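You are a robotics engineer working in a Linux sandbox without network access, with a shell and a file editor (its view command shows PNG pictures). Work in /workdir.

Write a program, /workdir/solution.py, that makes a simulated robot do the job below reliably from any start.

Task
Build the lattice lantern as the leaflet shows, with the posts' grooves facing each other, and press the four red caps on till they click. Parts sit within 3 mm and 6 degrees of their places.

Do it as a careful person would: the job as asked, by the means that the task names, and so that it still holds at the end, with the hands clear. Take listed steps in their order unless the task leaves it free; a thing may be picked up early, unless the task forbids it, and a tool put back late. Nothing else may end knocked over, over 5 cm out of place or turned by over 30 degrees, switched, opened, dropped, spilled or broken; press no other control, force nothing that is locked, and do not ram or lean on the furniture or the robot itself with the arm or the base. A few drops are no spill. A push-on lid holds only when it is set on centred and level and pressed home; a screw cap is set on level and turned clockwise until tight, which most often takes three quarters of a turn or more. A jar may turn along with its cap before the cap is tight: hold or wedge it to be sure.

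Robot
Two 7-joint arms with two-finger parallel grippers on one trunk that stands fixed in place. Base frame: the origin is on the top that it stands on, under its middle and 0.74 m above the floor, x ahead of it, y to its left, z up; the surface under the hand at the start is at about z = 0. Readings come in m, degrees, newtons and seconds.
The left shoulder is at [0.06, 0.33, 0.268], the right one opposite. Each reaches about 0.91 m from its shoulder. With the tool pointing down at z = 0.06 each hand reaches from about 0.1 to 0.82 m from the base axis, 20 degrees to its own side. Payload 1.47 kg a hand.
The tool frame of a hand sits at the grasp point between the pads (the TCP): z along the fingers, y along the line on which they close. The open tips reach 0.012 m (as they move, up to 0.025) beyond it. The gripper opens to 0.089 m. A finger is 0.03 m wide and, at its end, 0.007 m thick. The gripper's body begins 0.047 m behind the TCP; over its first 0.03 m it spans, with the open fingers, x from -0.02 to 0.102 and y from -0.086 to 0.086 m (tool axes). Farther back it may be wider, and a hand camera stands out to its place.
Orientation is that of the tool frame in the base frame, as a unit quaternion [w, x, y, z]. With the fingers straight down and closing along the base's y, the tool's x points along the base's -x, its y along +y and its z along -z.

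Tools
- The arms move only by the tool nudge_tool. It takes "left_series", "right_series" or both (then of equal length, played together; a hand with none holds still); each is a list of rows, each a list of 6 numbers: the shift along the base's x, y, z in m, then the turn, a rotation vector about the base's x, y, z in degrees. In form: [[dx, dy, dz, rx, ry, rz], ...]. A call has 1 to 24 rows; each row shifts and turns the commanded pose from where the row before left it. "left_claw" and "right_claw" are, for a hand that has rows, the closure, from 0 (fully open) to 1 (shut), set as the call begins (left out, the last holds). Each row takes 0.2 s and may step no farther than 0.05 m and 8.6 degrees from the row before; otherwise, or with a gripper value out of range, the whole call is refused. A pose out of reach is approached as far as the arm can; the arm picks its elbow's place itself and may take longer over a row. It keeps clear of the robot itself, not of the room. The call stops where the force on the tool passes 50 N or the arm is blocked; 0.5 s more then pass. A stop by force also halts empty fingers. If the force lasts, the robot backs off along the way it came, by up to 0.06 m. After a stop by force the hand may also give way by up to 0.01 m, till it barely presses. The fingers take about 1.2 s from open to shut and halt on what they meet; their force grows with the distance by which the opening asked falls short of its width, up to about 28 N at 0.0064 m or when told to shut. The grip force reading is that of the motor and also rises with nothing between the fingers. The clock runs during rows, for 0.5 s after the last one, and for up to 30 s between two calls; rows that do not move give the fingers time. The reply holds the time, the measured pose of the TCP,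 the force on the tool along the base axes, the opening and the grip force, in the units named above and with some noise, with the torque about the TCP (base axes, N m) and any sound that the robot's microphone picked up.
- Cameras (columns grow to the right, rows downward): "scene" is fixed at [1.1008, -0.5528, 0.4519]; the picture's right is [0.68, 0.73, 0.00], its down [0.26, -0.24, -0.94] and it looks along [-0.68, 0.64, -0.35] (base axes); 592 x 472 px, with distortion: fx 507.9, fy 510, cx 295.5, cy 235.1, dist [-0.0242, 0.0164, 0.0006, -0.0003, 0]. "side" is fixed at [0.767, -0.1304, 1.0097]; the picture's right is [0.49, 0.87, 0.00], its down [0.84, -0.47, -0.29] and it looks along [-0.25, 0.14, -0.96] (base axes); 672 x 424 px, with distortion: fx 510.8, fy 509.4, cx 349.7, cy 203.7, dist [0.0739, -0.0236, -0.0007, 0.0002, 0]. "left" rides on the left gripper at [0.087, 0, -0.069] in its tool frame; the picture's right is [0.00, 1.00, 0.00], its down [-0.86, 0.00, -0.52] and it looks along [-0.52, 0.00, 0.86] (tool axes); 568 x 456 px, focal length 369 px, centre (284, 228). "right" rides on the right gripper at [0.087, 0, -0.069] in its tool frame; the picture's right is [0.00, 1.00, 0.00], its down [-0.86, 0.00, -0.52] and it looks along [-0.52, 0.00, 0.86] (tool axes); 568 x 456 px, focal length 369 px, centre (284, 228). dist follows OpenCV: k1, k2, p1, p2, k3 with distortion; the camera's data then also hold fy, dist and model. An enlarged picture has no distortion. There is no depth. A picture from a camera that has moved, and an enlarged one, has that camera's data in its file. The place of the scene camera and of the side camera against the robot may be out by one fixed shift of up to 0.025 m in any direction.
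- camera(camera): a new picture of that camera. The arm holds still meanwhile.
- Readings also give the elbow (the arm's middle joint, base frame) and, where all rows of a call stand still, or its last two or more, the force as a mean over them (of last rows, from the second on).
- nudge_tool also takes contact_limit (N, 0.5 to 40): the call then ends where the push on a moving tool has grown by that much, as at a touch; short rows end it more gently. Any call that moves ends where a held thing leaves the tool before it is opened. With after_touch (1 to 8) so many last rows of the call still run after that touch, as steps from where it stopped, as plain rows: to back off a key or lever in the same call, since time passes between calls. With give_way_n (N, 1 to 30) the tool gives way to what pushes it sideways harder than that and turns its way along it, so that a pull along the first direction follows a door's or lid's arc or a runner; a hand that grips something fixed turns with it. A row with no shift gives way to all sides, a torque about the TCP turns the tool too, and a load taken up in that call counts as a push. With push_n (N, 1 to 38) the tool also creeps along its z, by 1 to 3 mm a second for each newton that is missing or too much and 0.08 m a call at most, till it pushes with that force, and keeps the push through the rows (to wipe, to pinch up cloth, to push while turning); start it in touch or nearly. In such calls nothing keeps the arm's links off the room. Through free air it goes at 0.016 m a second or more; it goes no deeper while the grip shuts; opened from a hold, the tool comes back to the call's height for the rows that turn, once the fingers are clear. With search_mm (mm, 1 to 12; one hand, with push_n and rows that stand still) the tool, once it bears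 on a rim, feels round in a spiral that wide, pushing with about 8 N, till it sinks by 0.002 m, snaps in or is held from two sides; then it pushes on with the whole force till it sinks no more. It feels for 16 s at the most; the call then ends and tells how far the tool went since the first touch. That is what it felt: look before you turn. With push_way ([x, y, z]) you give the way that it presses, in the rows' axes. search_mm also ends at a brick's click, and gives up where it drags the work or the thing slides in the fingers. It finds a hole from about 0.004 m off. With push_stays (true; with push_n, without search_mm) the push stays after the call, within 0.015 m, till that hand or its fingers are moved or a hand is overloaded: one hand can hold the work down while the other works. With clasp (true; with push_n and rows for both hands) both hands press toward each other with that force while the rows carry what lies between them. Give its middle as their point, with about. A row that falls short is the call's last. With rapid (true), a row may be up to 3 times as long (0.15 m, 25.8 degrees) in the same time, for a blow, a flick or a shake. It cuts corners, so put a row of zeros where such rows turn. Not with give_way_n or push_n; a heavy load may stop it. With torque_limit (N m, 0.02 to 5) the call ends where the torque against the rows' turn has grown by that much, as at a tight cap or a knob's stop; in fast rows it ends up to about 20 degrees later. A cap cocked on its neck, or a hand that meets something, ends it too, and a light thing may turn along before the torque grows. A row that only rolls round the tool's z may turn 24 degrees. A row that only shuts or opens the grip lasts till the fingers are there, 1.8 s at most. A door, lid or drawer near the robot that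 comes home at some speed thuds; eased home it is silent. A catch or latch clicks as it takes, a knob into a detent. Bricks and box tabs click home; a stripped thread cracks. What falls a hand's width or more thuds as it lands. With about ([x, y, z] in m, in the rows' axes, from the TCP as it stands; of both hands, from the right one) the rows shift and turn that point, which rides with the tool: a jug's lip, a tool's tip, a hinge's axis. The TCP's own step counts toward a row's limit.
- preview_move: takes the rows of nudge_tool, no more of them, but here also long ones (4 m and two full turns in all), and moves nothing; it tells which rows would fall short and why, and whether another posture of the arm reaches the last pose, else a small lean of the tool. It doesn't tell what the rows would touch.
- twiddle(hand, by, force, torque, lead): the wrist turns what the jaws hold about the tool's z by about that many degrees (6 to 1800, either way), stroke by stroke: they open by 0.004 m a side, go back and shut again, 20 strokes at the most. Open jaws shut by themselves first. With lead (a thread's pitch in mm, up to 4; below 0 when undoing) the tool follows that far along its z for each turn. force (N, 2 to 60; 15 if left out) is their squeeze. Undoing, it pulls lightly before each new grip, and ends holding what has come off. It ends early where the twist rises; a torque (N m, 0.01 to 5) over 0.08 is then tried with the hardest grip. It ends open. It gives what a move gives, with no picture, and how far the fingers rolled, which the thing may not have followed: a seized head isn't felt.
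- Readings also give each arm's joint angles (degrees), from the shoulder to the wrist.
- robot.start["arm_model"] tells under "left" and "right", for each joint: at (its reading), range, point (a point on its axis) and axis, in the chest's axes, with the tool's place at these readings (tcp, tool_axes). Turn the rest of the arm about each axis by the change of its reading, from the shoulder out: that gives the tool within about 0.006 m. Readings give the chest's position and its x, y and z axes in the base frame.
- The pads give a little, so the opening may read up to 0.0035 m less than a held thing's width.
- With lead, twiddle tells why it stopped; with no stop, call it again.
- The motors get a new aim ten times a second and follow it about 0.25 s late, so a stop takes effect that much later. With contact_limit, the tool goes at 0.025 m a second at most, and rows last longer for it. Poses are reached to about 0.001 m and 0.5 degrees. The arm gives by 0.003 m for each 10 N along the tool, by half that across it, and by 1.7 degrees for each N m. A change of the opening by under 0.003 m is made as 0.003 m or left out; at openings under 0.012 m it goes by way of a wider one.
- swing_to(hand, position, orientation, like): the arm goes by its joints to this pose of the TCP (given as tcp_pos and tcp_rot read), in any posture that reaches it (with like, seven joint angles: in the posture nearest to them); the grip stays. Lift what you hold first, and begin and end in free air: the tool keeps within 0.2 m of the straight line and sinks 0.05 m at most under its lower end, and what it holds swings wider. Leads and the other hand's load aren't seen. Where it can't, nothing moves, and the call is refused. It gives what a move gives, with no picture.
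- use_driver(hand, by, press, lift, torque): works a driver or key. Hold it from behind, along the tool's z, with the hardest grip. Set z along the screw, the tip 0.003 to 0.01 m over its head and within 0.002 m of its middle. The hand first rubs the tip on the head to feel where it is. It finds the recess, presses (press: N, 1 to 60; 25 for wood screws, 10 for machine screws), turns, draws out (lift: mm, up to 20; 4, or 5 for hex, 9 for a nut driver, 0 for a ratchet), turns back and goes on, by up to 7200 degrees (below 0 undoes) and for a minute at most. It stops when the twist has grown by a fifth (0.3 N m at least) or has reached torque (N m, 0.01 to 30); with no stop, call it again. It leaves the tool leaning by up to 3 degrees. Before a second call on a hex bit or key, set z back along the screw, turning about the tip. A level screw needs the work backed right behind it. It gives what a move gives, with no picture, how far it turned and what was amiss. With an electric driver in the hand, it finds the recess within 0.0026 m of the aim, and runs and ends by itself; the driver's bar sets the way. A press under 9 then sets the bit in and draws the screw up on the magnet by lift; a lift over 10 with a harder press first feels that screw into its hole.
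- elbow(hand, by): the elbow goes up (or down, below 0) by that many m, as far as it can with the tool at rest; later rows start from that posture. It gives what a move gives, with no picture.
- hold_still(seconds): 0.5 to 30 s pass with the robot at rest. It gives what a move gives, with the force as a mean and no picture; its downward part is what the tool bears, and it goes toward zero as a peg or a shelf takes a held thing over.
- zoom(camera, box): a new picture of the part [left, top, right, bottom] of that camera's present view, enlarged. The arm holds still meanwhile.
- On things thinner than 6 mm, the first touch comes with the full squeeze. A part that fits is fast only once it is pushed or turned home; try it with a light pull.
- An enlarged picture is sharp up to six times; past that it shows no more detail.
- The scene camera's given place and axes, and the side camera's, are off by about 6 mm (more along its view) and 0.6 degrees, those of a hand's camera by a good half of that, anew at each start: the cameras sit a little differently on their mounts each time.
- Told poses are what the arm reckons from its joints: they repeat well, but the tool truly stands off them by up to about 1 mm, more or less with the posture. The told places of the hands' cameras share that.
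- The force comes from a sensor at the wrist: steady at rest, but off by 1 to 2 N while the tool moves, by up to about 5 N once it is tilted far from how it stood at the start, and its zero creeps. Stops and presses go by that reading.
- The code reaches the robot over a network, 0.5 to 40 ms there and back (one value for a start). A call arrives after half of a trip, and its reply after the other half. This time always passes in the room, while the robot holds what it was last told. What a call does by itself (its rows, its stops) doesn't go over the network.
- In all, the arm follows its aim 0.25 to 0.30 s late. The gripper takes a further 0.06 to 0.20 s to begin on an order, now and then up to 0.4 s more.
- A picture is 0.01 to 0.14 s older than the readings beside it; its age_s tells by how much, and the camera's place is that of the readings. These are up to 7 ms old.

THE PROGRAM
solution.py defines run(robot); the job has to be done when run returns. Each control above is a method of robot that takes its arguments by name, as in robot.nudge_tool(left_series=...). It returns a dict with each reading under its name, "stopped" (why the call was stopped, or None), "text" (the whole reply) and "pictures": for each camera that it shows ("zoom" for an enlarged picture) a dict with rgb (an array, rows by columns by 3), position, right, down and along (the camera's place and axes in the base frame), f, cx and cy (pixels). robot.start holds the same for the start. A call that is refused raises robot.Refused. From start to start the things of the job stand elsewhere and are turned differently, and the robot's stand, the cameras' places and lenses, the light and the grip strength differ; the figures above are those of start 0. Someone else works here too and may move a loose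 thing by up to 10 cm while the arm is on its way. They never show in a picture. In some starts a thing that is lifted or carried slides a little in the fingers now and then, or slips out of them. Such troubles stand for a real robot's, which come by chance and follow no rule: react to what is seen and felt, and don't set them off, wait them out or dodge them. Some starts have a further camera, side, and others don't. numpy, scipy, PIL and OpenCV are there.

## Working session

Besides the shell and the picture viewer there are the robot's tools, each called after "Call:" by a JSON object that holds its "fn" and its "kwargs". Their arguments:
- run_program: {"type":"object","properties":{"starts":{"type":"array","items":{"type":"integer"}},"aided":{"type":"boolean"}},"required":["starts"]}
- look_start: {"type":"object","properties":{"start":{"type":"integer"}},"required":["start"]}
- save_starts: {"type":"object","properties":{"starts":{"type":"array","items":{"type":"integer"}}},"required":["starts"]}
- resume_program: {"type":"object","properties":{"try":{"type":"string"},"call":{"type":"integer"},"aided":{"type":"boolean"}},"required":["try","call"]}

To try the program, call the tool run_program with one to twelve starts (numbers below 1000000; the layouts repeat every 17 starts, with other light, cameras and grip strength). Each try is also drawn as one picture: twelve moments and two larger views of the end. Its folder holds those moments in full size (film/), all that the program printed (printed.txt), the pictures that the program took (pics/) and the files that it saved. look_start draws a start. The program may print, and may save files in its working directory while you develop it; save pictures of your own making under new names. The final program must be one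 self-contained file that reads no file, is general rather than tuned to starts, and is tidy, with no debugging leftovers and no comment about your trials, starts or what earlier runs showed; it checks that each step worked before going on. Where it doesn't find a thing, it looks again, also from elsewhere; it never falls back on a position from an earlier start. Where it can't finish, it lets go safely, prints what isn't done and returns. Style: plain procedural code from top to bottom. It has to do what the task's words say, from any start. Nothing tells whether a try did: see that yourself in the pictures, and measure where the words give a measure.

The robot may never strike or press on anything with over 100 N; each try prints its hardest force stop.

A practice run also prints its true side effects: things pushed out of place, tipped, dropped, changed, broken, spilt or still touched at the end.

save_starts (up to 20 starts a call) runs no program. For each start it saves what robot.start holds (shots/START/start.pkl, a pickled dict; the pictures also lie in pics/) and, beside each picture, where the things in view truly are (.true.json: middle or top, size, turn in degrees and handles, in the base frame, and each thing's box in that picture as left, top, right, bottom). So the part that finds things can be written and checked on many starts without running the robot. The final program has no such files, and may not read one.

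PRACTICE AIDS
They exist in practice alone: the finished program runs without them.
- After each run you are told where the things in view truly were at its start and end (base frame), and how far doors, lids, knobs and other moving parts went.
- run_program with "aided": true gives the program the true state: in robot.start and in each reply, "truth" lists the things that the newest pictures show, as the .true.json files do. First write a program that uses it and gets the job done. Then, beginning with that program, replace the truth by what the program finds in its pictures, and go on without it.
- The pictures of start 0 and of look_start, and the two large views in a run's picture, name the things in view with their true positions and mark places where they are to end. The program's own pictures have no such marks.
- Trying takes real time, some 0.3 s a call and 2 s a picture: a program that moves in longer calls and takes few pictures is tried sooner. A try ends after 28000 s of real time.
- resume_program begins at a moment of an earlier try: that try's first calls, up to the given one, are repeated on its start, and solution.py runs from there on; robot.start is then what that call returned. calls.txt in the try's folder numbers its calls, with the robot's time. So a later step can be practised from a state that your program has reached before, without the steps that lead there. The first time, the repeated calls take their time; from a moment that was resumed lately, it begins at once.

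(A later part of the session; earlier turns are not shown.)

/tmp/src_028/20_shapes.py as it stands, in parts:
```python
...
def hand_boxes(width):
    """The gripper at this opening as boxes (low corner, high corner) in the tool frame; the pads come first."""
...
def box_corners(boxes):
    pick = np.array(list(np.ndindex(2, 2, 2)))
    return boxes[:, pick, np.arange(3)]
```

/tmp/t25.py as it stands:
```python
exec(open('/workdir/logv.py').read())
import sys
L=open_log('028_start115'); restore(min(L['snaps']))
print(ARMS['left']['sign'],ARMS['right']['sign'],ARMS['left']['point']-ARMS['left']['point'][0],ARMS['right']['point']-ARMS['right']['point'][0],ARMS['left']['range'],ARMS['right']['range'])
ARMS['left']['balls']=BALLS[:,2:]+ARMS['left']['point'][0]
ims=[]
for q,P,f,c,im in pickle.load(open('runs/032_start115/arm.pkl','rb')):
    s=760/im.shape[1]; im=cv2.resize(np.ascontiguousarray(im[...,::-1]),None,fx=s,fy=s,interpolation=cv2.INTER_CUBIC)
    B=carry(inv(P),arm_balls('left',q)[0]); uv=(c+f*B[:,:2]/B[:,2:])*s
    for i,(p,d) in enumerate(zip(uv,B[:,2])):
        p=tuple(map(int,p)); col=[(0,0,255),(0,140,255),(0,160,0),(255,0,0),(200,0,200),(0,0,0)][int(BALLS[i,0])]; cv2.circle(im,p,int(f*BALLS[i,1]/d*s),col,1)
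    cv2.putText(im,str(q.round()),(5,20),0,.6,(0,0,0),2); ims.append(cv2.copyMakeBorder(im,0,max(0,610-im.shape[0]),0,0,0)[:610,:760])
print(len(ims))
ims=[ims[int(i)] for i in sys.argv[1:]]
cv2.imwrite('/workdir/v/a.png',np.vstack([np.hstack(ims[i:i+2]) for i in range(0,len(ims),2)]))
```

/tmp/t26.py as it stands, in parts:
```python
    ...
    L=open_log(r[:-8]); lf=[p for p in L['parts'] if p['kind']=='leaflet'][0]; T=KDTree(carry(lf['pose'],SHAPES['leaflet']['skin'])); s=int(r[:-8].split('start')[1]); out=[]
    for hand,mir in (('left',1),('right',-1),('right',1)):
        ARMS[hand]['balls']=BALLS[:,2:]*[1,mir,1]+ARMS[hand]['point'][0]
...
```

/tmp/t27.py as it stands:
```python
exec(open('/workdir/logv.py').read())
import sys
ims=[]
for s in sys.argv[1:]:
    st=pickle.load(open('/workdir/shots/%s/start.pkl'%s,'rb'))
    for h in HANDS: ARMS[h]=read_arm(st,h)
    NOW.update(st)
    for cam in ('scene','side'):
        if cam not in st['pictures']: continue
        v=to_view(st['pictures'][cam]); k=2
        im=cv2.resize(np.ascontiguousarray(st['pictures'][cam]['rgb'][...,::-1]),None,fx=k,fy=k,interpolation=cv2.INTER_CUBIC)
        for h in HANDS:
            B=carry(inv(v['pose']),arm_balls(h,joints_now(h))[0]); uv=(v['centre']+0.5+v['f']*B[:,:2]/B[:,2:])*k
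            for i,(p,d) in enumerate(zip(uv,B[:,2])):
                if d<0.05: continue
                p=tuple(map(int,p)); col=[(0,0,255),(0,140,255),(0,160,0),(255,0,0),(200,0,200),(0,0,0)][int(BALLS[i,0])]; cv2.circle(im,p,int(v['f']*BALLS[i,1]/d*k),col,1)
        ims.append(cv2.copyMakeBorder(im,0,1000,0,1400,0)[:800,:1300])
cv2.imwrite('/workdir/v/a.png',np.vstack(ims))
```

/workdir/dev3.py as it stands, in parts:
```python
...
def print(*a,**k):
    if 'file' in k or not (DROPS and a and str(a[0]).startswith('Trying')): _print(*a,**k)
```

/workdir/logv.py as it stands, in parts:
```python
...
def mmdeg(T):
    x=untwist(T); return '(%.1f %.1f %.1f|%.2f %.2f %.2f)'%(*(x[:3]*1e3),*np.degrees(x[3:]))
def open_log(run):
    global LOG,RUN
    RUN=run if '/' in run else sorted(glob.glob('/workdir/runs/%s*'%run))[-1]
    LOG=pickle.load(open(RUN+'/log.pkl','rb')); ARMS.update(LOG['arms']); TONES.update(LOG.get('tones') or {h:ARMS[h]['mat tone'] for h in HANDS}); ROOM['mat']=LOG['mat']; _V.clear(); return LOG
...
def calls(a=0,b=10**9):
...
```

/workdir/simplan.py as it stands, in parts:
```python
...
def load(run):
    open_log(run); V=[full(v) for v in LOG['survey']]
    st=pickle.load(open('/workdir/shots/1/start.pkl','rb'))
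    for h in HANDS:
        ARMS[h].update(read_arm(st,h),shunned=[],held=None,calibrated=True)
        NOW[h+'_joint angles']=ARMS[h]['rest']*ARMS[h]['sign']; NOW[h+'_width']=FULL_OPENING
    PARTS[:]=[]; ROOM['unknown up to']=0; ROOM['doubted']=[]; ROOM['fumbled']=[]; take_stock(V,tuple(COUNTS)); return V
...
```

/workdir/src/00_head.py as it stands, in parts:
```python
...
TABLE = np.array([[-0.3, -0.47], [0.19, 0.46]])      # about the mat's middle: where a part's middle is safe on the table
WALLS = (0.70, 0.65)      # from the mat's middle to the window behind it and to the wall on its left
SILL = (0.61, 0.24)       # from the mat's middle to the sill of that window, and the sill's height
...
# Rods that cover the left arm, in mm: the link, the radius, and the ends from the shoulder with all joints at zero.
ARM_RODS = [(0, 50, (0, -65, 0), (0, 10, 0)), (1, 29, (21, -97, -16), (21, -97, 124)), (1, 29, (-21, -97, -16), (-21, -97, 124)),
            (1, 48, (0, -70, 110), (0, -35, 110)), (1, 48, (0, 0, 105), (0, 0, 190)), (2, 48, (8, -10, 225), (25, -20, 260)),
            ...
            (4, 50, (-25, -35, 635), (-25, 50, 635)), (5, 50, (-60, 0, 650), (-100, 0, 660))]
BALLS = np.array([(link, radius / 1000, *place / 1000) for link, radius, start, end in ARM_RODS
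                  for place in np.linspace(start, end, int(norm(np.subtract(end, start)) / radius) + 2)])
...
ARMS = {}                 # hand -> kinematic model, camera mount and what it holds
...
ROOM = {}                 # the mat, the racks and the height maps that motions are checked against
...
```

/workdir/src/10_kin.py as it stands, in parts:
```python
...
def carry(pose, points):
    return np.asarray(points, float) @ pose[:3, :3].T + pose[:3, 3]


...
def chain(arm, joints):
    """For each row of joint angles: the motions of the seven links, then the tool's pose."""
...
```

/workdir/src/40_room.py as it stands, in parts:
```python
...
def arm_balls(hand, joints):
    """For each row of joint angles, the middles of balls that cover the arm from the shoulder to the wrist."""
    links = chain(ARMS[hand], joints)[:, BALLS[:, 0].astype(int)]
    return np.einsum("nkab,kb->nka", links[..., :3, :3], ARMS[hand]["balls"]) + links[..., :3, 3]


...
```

View /workdir/v/a.png

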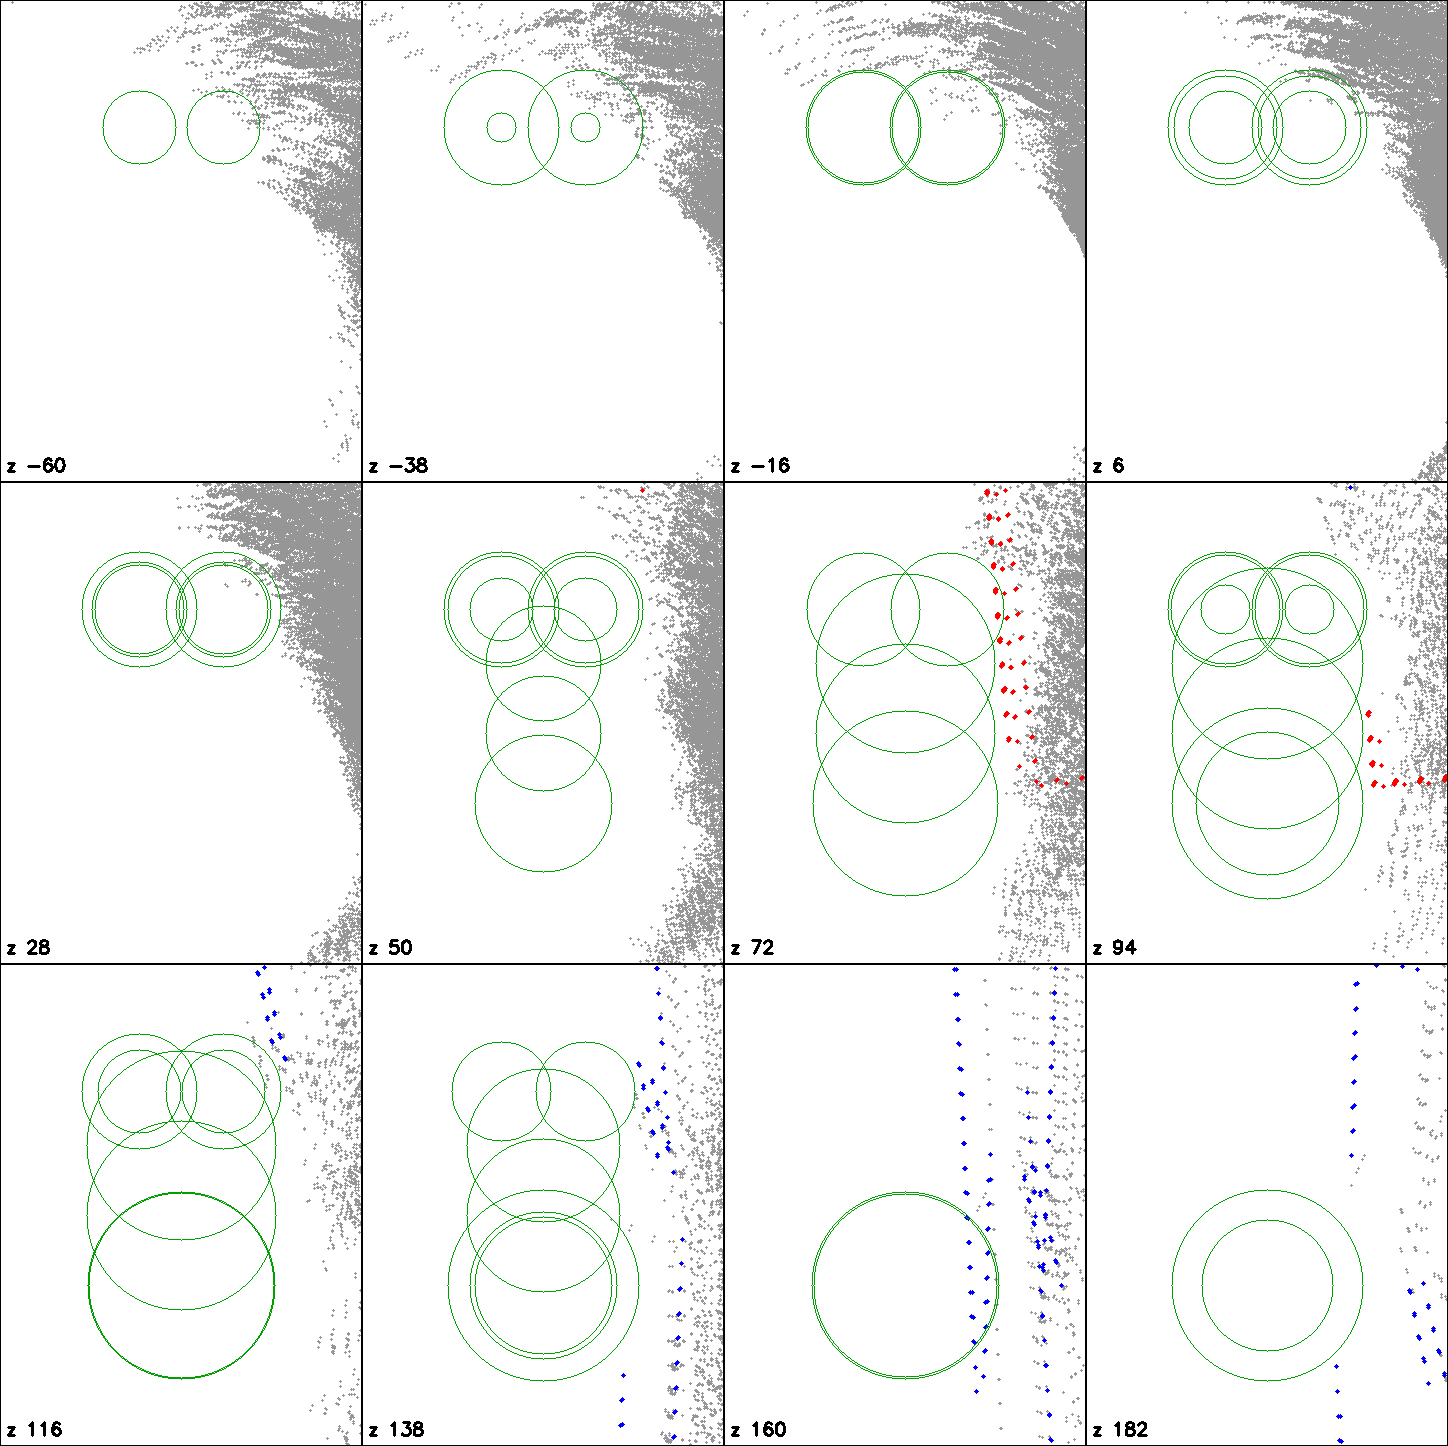

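```bash
cd /workdir && cat simplan.py; cat /tmp/t18.py
```

```text
# offline: plan the whole build on a logged survey
exec(open('/workdir/logv.py').read())
def dbg(*a): pass
make_grips()
def load(run):
    open_log(run); V=[full(v) for v in LOG['survey']]
    st=pickle.load(open('/workdir/shots/1/start.pkl','rb'))
    for h in HANDS:
        ARMS[h].update(read_arm(st,h),shunned=[],held=None,calibrated=True)
        NOW[h+'_joint angles']=ARMS[h]['rest']*ARMS[h]['sign']; NOW[h+'_width']=FULL_OPENING
    PARTS[:]=[]; ROOM['unknown up to']=0; ROOM['doubted']=[]; ROOM['fumbled']=[]; take_stock(V,tuple(COUNTS)); return V
def pitch(T): return round(np.degrees(np.arccos(-T[2,2])))
def simulate():
  for kind in STEPS:
    while free_seats(kind):
        t=time.time()
        if not loose(kind): print(kind,'missing'); break
        w=choose(kind)[0]; t=time.time()-t
        if w is None:
            print(kind,'NO PICK',[mmdeg(p['pose']) for p in loose(kind)]); p=loose(kind)[0]; s,g=next(iter(free_seats(kind).items())); p.update(seat=s,pose=g[0]); continue
        h,p=w['hand'],w['part']; g=p['pose']@w['grab']; A=ARMS[h]
        map_room(h,parked=True); NOW[h+'_width']=FULL_OPENING; r0=route(h,A['rest'],w['joints'])
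        A.update(held=p,hold=w['hold'],width=w['width']); map_room(h,parked=True); NOW[h+'_width']=w['width']
        t2=time.time(); pl=seating(h,kind,w['hold'],w['width']).get(w['seat']) if w['seat'] is not None else stopover(h); t2=time.time()-t2
        if pl is None: print(kind,'NO PLACE'); s,gg=next(iter(free_seats(kind).items())); p.update(seat=s,pose=gg[0]); A['held']=None; continue
        for up in (0.15,0.12,0.09,0.06):
            j,sp=solve_arm(h,shift(z=up)@g,w['joints'])
            if sp[0]>0: break
        r1=route(h,j[0],pl['joints'])
        print('%s %s seat %s cost %.1f pitch %d>%d open %.0f rise %.0f routes %s %s q%s>%s %.1fs %.1fs'%(kind,h[0],w['seat'],w['cost'],pitch(g),pitch(pl['goal']@inv(w['hold'])),(w['opening']-w['width'])*1e3,pl['rise']*1e3,r0 and len(r0),r1 and len(r1),w['joints'].round().astype(int).tolist(),pl['joints'].round().astype(int).tolist(),t,t2))
        A['held']=None; p['pose']=squared(kind,pl['goal'])
        if w['seat'] is not None: p['seat']=w['seat']
if __name__=='__main__':
  for r in sys.argv[1:]:
    print('==',r); load(r); simulate()
exec(open('/workdir/logv.py').read())
import time
def dbg(*a): pass
for run,k,kind in (('028_start109',670,'rail'),('028_start109',712,'rail'),('028_start109',934,'rail'),('028_start109',994,'rail'),('028_start114',806,'rail'),('028_start114',829,'rail'),('028_start106',632,'rail'),('028_start114',1000,'cap')):
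    L=open_log(run); k=min(s for s in L['snaps'] if s>=k); restore(k)
    t=time.time(); w,st=choose(kind)
    for p in st:
        d=dragging(p); print(run,k,mmdeg(p['pose']),d and (d['hand'],d['on_top'],(d['step']*1e3).round(),mmdeg(d['touch']),round(d['cost'],1)),round(time.time()-t),flush=True)
```

```bash
cd /workdir && cat > /tmp/e.py <<'E'
exec(open('/tmp/ed.py').read())
s=open('/workdir/src/00_head.py').read()
a=s.index('ARM_RODS = ['); b=s.index('BALLS = np')
s=s[:a]+'''ARM_RODS = [(0, 50, (0, -56, 0), (0, 10, 0)), (1, 50, (0, -56, 40), (0, -68, 110)), (1, 48, (0, -35, 110), (0, 0, 110)),
            (1, 29, (21, -95, 80), (21, -95, 124)), (1, 29, (-21, -95, 80), (-21, -95, 124)),
            (1, 48, (0, 0, 150), (0, 0, 190)), (2, 48, (8, -10, 225), (25, -20, 260)), (2, 50, (53, -35, 293), (53, 75, 293)),
            (3, 50, (27, 75, 329), (-25, 75, 400)), (3, 50, (-25, 0, 385), (-25, 0, 480)), (4, 48, (-25, 20, 520), (-25, 50, 585)),
            (4, 48, (-25, 50, 635), (-25, -5, 635)), (5, 48, (-65, 0, 635), (-100, 0, 625)), (5, 48, (-100, 0, 665), (-100, 0, 690))]
'''+s[b:]
open('/workdir/src/00_head.py','w').write(s)
E
python /tmp/e.py; python - <<'E'
import pickle
for s in range(17):
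    st=pickle.load(open('/workdir/shots/%d/start.pkl'%s,'rb')); print(s,list(st['pictures']))
E
python /tmp/t27.py 0; cp v/a.png v/b.png; python /tmp/t25.py 0 1 4 5
```

```text
0 ['scene', 'right', 'left', 'side']
1 ['scene', 'right', 'left', 'side']
2 ['scene', 'right', 'left', 'side']
3 ['scene', 'right', 'left', 'side']
4 ['scene', 'right', 'left', 'side']
5 ['scene', 'right', 'left', 'side']
6 ['scene', 'right', 'left', 'side']
7 ['scene', 'right', 'left', 'side']
8 ['scene', 'right', 'left', 'side']
9 ['scene', 'right', 'left', 'side']
10 ['scene', 'right', 'left', 'side']
11 ['scene', 'right', 'left', 'side']
12 ['scene', 'right', 'left', 'side']
13 ['scene', 'right', 'left', 'side']
14 ['scene', 'right', 'left', 'side']
15 ['scene', 'right', 'left', 'side']
16 ['scene', 'right', 'left', 'side']
[-1.  1. -1.  1. -1.  1. -1.] [1. 1. 1. 1. 1. 1. 1.] [[ 0.    0.    0.  ]
 [-0.    0.   -0.  ]
 [ 0.   -0.    0.29]
 [ 0.05 -0.    0.29]
 [-0.03  0.    0.64]
 [-0.03  0.    0.64]
 [-0.1   0.    0.73]] [[ 0.    0.    0.  ]
 [ 0.    0.    0.  ]
 [ 0.   -0.    0.29]
 [ 0.05 -0.    0.29]
 [-0.03 -0.    0.64]
 [-0.03 -0.    0.64]
 [-0.1  -0.    0.73]] [[-175.  175.]
 [-116.  118.]
 [-175.  175.]
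 [  -3.  181.]
 [-175.  175.]
 [ -95.  178.]
 [-175.  175.]] [[-175.  175.]
 [-116.  118.]
 [-175.  175.]
 [  -3.  181.]
 [-175.  175.]
 [ -95.  178.]
 [-175.  175.]]
6
```

View /workdir/v/b.png

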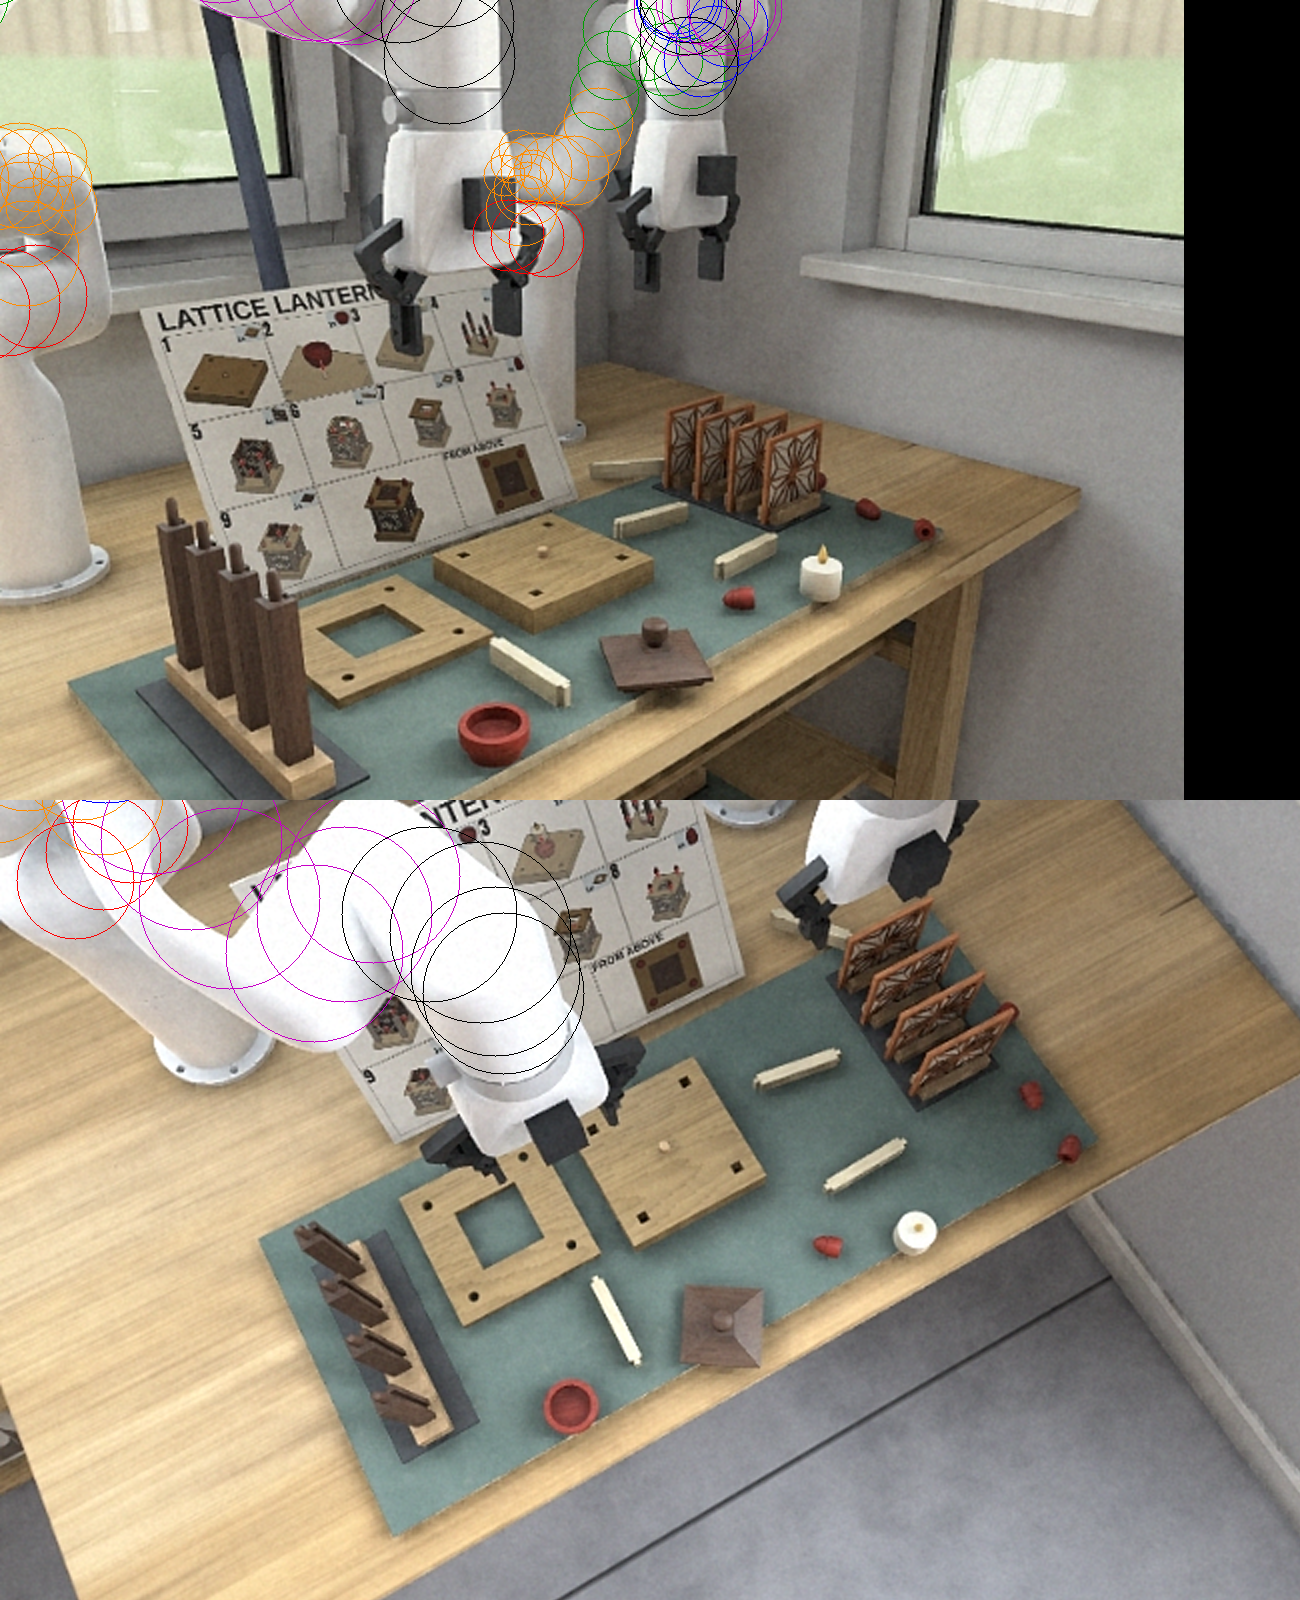

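View /workdir/v/a.png

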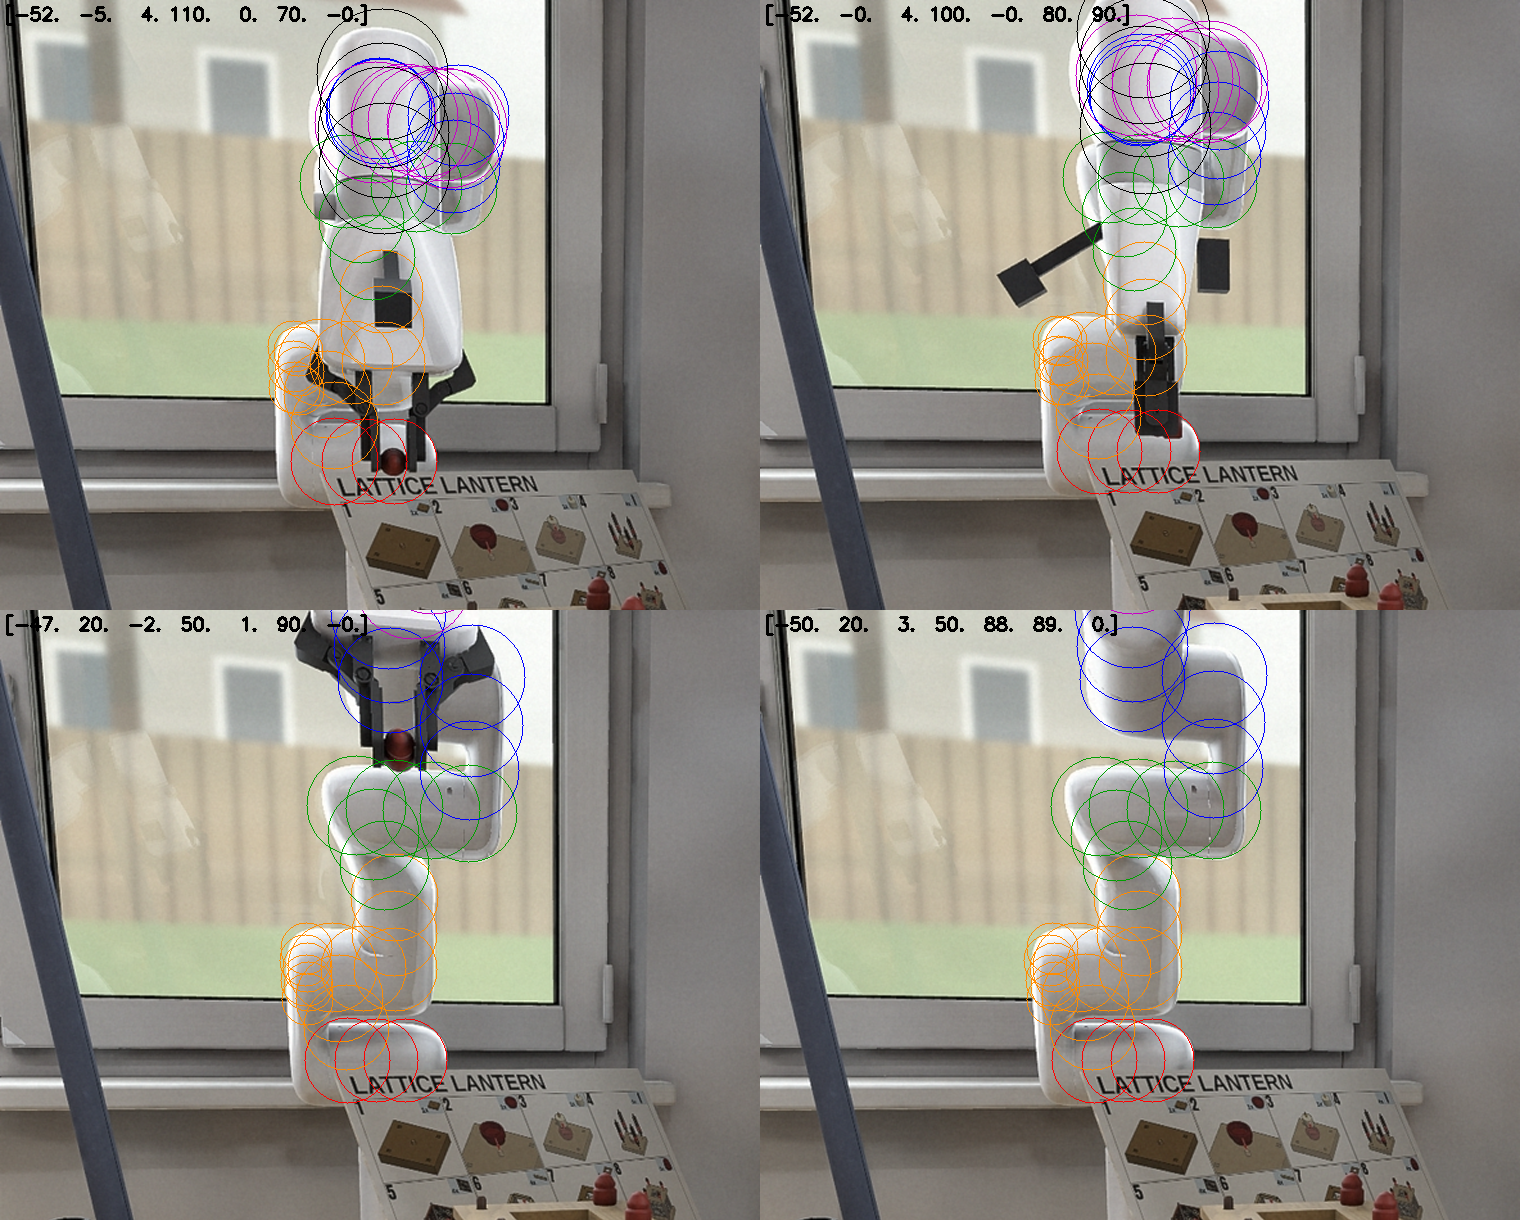

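```bash
cd /workdir && cat > /tmp/e.py <<'E'
exec(open('/tmp/ed.py').read())
s=open('/workdir/src/00_head.py').read()
a=s.index('ARM_RODS = ['); b=s.index('BALLS = np')
s=s[:a]+'''ARM_RODS = [(0, 50, (0, -56, 0), (0, 10, 0)), (1, 50, (0, -56, 40), (0, -68, 110)), (1, 29, (0, -90, -12), (0, -92, 45)),
            (1, 29, (21, -95, 80), (21, -95, 124)), (1, 29, (-21, -95, 80), (-21, -95, 124)),
            (1, 48, (0, -35, 110), (0, 0, 110)), (1, 48, (0, 0, 150), (0, 0, 190)), (2, 48, (8, -10, 225), (25, -20, 260)),
            (2, 50, (53, -25, 293), (53, 65, 293)), (3, 50, (27, 65, 329), (-25, 65, 400)),
            (3, 50, (-25, 0, 385), (-25, 0, 480)), (4, 48, (-25, 20, 520), (-25, 50, 585)),
            (4, 48, (-25, 50, 635), (-25, -5, 635)), (5, 48, (-65, 0, 640), (-100, 0, 630)), (5, 48, (-100, 0, 665), (-100, 0, 685))]
'''+s[b:]
s=s.replace('WALLS = (0.70, 0.65)','WALLS = (0.74, 0.65)')
open('/workdir/src/00_head.py','w').write(s)
E
python /tmp/e.py; sed -i "s/(('left',1),('right',-1),('right',1))/(('left',1),('right',-1))/" /tmp/t26.py; python /tmp/t26.py
```

```text
40
0 020_start34 l+1   17(b8,c902) r-1   17(b5,c1087)
1 020_start35 l+1    6(b3,c1043) r-1   12(b10,c924)
5 020_start39 l+1   15(b3,c995) r-1   17(b7,c916)
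6 020_start40 l+1   19(b4,c947) r-1   27(b5,c773)
8 020_start42 l+1    9(b6,c281) r-1    3(b9,c349)
10 020_start44 l+1   17(b3,c1022) r-1   17(b8,c943)
13 020_start47 l+1    0(b17,c1020) sill 33 wall 19 HIT944:-3/53(b17) HIT945:20/52(b17) r-1   70(b39,c1153)
15 020_start49 l+1    9(b3,c1049) r-1   45(b11,c78)
2 021_start36 l+1   13(b3,c1083) r-1   38(b9,c1165)
3 021_start37 l+1   18(b4,c996) r-1    7(b10,c875)
4 021_start38 l+1   28(b0,c830) r-1   41(b9,c87)
7 021_start41 l+1   17(b10,c1469) r-1    9(b0,c41)
9 021_start43 l+1   15(b9,c1127) r-1   14(b6,c26)
11 021_start45 l+1    8(b7,c1034) r-1    8(b7,c1152)
12 021_start46 l+1    9(b4,c1215) r-1   76(b10,c1510)
14 021_start48 l+1   15(b8,c884) r-1    8(b8,c1068)
16 021_start50 l+1   14(b9,c1037) r-1  110(b11,c87)
6 021_start57 l+1   21(b16,c835) r-1   31(b5,c677)
8 021_start59 l+1   14(b3,c1099) r-1   10(b9,c144)
13 021_start64 l+1  -15(b35,c1173) sill 33 wall 22 r-1  169(b35,c110)
0 022_start51 l+1   16(b15,c106) r-1   24(b6,c237)
2 022_start53 l+1   13(b0,c808) r-1   38(b8,c402)
5 022_start56 l+1    3(b6,c217) r-1    8(b5,c826)
11 022_start62 l+1   13(b6,c364) r-1   11(b7,c125)
0 023_start51 l+1   18(b9,c595) r-1    8(b7,c1490)
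7 023_start58 l+1   40(b15,c411) r-1   13(b0,c310)
11 023_start62 l+1   10(b7,c496) r-1    8(b7,c1377)
15 023_start66 l+1    1(b4,c1368) r-1   45(b11,c78)
0 024_start68 l+1   26(b9,c138) r-1   19(b6,c575)
2 024_start70 l+1   12(b3,c575) r-1   42(b8,c88)
4 024_start72 l+1    8(b3,c792) r-1   40(b9,c87)
13 024_start81 l+1   -4(b11,c861) sill 21 wall 19 r-1  169(b39,c46)
0 026_start68 l+1   16(b8,c1614) r-1   12(b8,c1823)
2 026_start70 l+1   13(b0,c1113) r-1    0(b17,c1209)
4 026_start72 l+1    8(b4,c1067) r-1    4(b10,c667)
13 026_start81 l+1   -5(b11,c654) sill 33 wall 21 r-1   51(b39,c713)
15 027_start83 l+1   -3(b7,c412) r-1   81(b5,c35)
1 027_start86 l+1   12(b4,c1029) r-1   43(b6,c875)
3 027_start88 l+1   20(b0,c820) r-1   33(b7,c703)
9 027_start94 l+1   24(b7,c735) r-1    8(b6,c679)
0 028_start102 l+1   16(b8,c951) r-1   12(b8,c1172)
2 028_start104 l+1    4(b3,c1166) r-1   37(b9,c1292)
3 028_start105 l+1   12(b3,c1016) r-1    7(b10,c905)
4 028_start106 l+1   10(b4,c969) r-1    9(b10,c1178)
5 028_start107 l+1    1(b7,c1023) r-1   15(b9,c2)
7 028_start109 l+1   29(b9,c860) r-1   10(b0,c48)
8 028_start110 l+1    9(b3,c1005) r-1    3(b9,c203)
10 028_start112 l+1   18(b3,c1064) r-1   20(b9,c1115)
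12 028_start114 l+1   18(b16,c86) r-1   72(b11,c892)
13 028_start115 l+1   -1(b18,c1309) sill 35 wall 20 HIT1056:8/48(b11) HIT1061:5/48(b11) HIT1210:113/20(b35) HIT1211:113/20(b35) HIT1212:109/34(b35) HIT1312:-11/50(b18) HIT1313:21/50(b17) r-1   34(b38,c948)
15 028_start117 l+1    6(b3,c1185) r-1   45(b11,c78)
16 028_start118 l+1    9(b9,c1232) HIT1249:-2/107(b9) HIT1250:-2/107(b9) HIT1251:0/107(b9) HIT1252:0/107(b9) HIT1254:-2/107(b9) HIT1255:-2/107(b9) HIT1258:-2/107(b9) HIT1259:6/107(b9) r-1  128(b11,c36)
```

```bash
cd /workdir && cat > /tmp/t30.py <<'E'
exec(open('/workdir/logv.py').read())
print((BALLS*[1,1e3,1e3,1e3,1e3])[30:].round())
L=open_log('028_start115'); h='left'; ARMS[h]['balls']=BALLS[:,2:]+ARMS[h]['point'][0]
for c in L['calls']:
    if c[0] in (1208,1209,1210,1211,1212,1213):
        q=np.array(c[3]['left_joint angles'])*ARMS[h]['sign']; B=carry(inv(ROOM['mat']),arm_balls(h,q)[0]); T=inv(ROOM['mat'])@chain(ARMS[h],q)[0,7]
        print(c[0],c[1],q.round(),c[3]['left_contact_force'],c[3].get('stopped')); 
        if c[0]==1210: print((B[28:]*1e3).round()); print(mmdeg(T)); P=carry(T,box_corners(hand_boxes(0.02))); print((P[...,0].min(1)*1e3).round(),(P[...,2].min(1)*1e3).round())
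L=open_log('021_start64'); ARMS[h]['balls']=BALLS[:,2:]+ARMS[h]['point'][0]; calls(1168,1178)
E
python /tmp/t30.py
```

```text
[[   4.   48.  -25.   20.  520.]
 [   4.   48.  -25.   35.  552.]
 [   4.   48.  -25.   50.  585.]
 [   4.   48.  -25.   50.  635.]
 [   4.   48.  -25.   22.  635.]
 [   4.   48.  -25.   -5.  635.]
 [   5.   48.  -65.    0.  640.]
 [   5.   48. -100.    0.  630.]
 [   5.   48. -100.    0.  665.]
 [   5.   48. -100.    0.  685.]]
1208 nudge_tool [ -50.   39.  -26.   96.   83.  120. -138.] [0.1, -0.6, 0.9] None
1209 swing_to [ -50.   33.  -26.   96.   83.  120. -131.] [0.2, -0.4, 0.8] None
1210 swing_to [ -85.   -9.   22.  134.   21.   61. -117.] [0.4, 0.0, 1.0] stopped (left hand): the arm was blocked (upper arm on something outside); the commanded pose is now the measured one
[[-343. -133.  549.]
 [-307. -147.  521.]
 [-266. -142.  503.]
 [-234. -139.  488.]
 [-201. -135.  473.]
 [-163. -150.  445.]
 [-177. -173.  438.]
 [-190. -196.  432.]
 [-152. -210.  424.]
 [-122. -229.  429.]
 [-121. -220.  396.]
 [-121. -215.  376.]]
(-116.0 -162.5 186.0|-121.86 -116.91 -17.11)
[-107. -134. -107. -140. -107. -150. -107. -165.  -78. -180. -172. -173. -138. -130. -124.] [158. 158. 168. 168. 195. 195. 208. 207. 218. 217. 221. 257. 243. 263. 276.]
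1211 nudge_tool [ -85.   -9.   22.  134.   21.   61. -117.] [0.3, -0.1, 1.0] None
1212 swing_to [-69.  -0.  13. 130.  -4.  62. -30.] [0.2, -0.3, 1.1] None
1213 swing_to [-49.   9.  -0. 126. -29.  64.  57.] [0.2, -0.2, 1.0] None
1168 nudge l 3 rows sum [3.7, -3.5, -45.0, 0.2, -0.0, -0.1] -> [255.4, -19.8, 83.8] F[0.5, -0.5, -0.5] M[0.08, 0.06, -0.01] w44.6 
1169 nudge l 1 rows sum [0.0, 0.0, 0.0, 0.0, 0.0, 0.0] -> [255.4, -19.8, 84.2] F[0.4, -0.5, -0.5] M[0.09, 0.05, 0.0] w44.6 
1170 zoom l  
1171 nudge l 9 rows sum [2.1, -2.6, -40.8, -0.2, 0.4, -0.1] contact_limit=5 -> [256.7, -22.9, 43.9] F[0.5, -0.4, -0.4] M[0.06, 0.07, -0.01] w44.6 
1172 nudge l 3 rows sum [1.1, 0.2, -4.5, -0.0, -0.1, -0.1] contact_limit=5 -> [258.8, -22.1, 39.5] F[0.4, -0.5, -0.3] M[0.08, 0.07, -0.01] w44.6 
1173 nudge l 1 rows sum [0.0, 0.0, 0.0, 0.0, 0.0, 0.0] left_claw=1.0 -> [257.9, -22.5, 39.4] F[0.5, -0.5, -0.2] M[0.09, 0.08, -0.01] w20.1 
1174 nudge l 6 rows sum [0.0, 0.0, 71.4, 0.0, 0.0, 0.0] -> [257.7, -22.3, 110.7] F[0.4, -0.6, -0.6] M[0.09, 0.05, -0.01] w20.1 
1175 nudge l 2 rows sum [0.0, 0.0, 0.0, 0.0, 0.0, 0.0] -> [257.8, -22.5, 110.8] F[0.5, -0.7, -0.6] M[0.11, 0.06, -0.01] w20.1 
1176 swing l like [54, -16, 6, 135, 1, 57, 17] -> [258.1, -22.7, 230.5] F[0.5, -0.7, -0.2] M[0.11, 0.07, 0.0] w20.1 q[54, -16, 7, 135, 1, 56, 17] 
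1177 swing l like [48, 27, 30, 103, -66, 132, -39] -> [370.8, 53.6, 310.3] F[0.5, -0.3, -0.7] M[0.06, -0.07, 0.08] w20.1 q[48, 27, 31, 103, -67, 132, -39] 
1178 swing l like [48, 34, 30, 103, -65, 130, -32] -> [371.4, 53.4, 250.2] F[0.4, -0.4, -0.5] M[0.05, -0.06, 0.08] w20.1 q[48, 33, 30, 103, -65, 129, -32] 
```

```bash
cd /workdir && ls runs/027_start83 runs/027_start83/film; ls runs/027_start83/pics | head -8; ls runs/027_start83/pics | grep -c zoom; cat ends.py
```

```text
runs/027_start83:
calls.txt
dbg.txt
film
film.png
log.pkl
pics
printed.txt
solution.py

runs/027_start83/film:
00_0s.png
01_38s.png
02_82s.png
03_130s.png
04_181s.png
05_271s.png
06_377s.png
07_517s.png
08_749s.png
09_879s.png
10_1058s.png
11_1177s.png
000_left.json
000_left.png
000_right.json
000_right.png
000_scene.json
000_scene.png
000_side.json
000_side.png
272
import cv2,sys,glob,numpy as np
runs=sorted(glob.glob('/workdir/runs/%s_start*'%sys.argv[1]),key=lambda r:int(r.split('start')[1]))
T=[]
for r in runs:
    im=cv2.imread(sorted(glob.glob(r+'/film/*.png'))[-1])
    im=cv2.resize(im,None,fx=400/im.shape[1],fy=400/im.shape[1],interpolation=cv2.INTER_AREA); im=np.pad(im,((0,max(0,330-im.shape[0])),(0,0),(0,0)))[:330]
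    cv2.putText(im,r.split('start')[1],(4,20),0,0.7,(0,255,255),2); T.append(im)
while len(T)%4: T.append(T[0]*0)
cv2.imwrite('v/a.png',np.vstack([np.hstack(T[i:i+4]) for i in range(0,len(T),4)]))
```

```bash
cd /workdir && cat > /tmp/t31.py <<'E'
import cv2,sys,glob,numpy as np
T=[]
for r in sys.argv[1:]:
    fs=sorted(glob.glob('/workdir/runs/%s/film/*.png'%r)); a,b=[cv2.imread(f,0) for f in (fs[0],fs[-1])]
    im=np.dstack([a,a,b]); T.append(cv2.resize(im,(740,590)))
cv2.imwrite('/workdir/v/a.png',np.vstack([np.hstack(T[i:i+2]) for i in range(0,len(T),2)]))
E
python /tmp/t31.py 027_start83 028_start107 020_start42 022_start56
```

```text
(no output)
```

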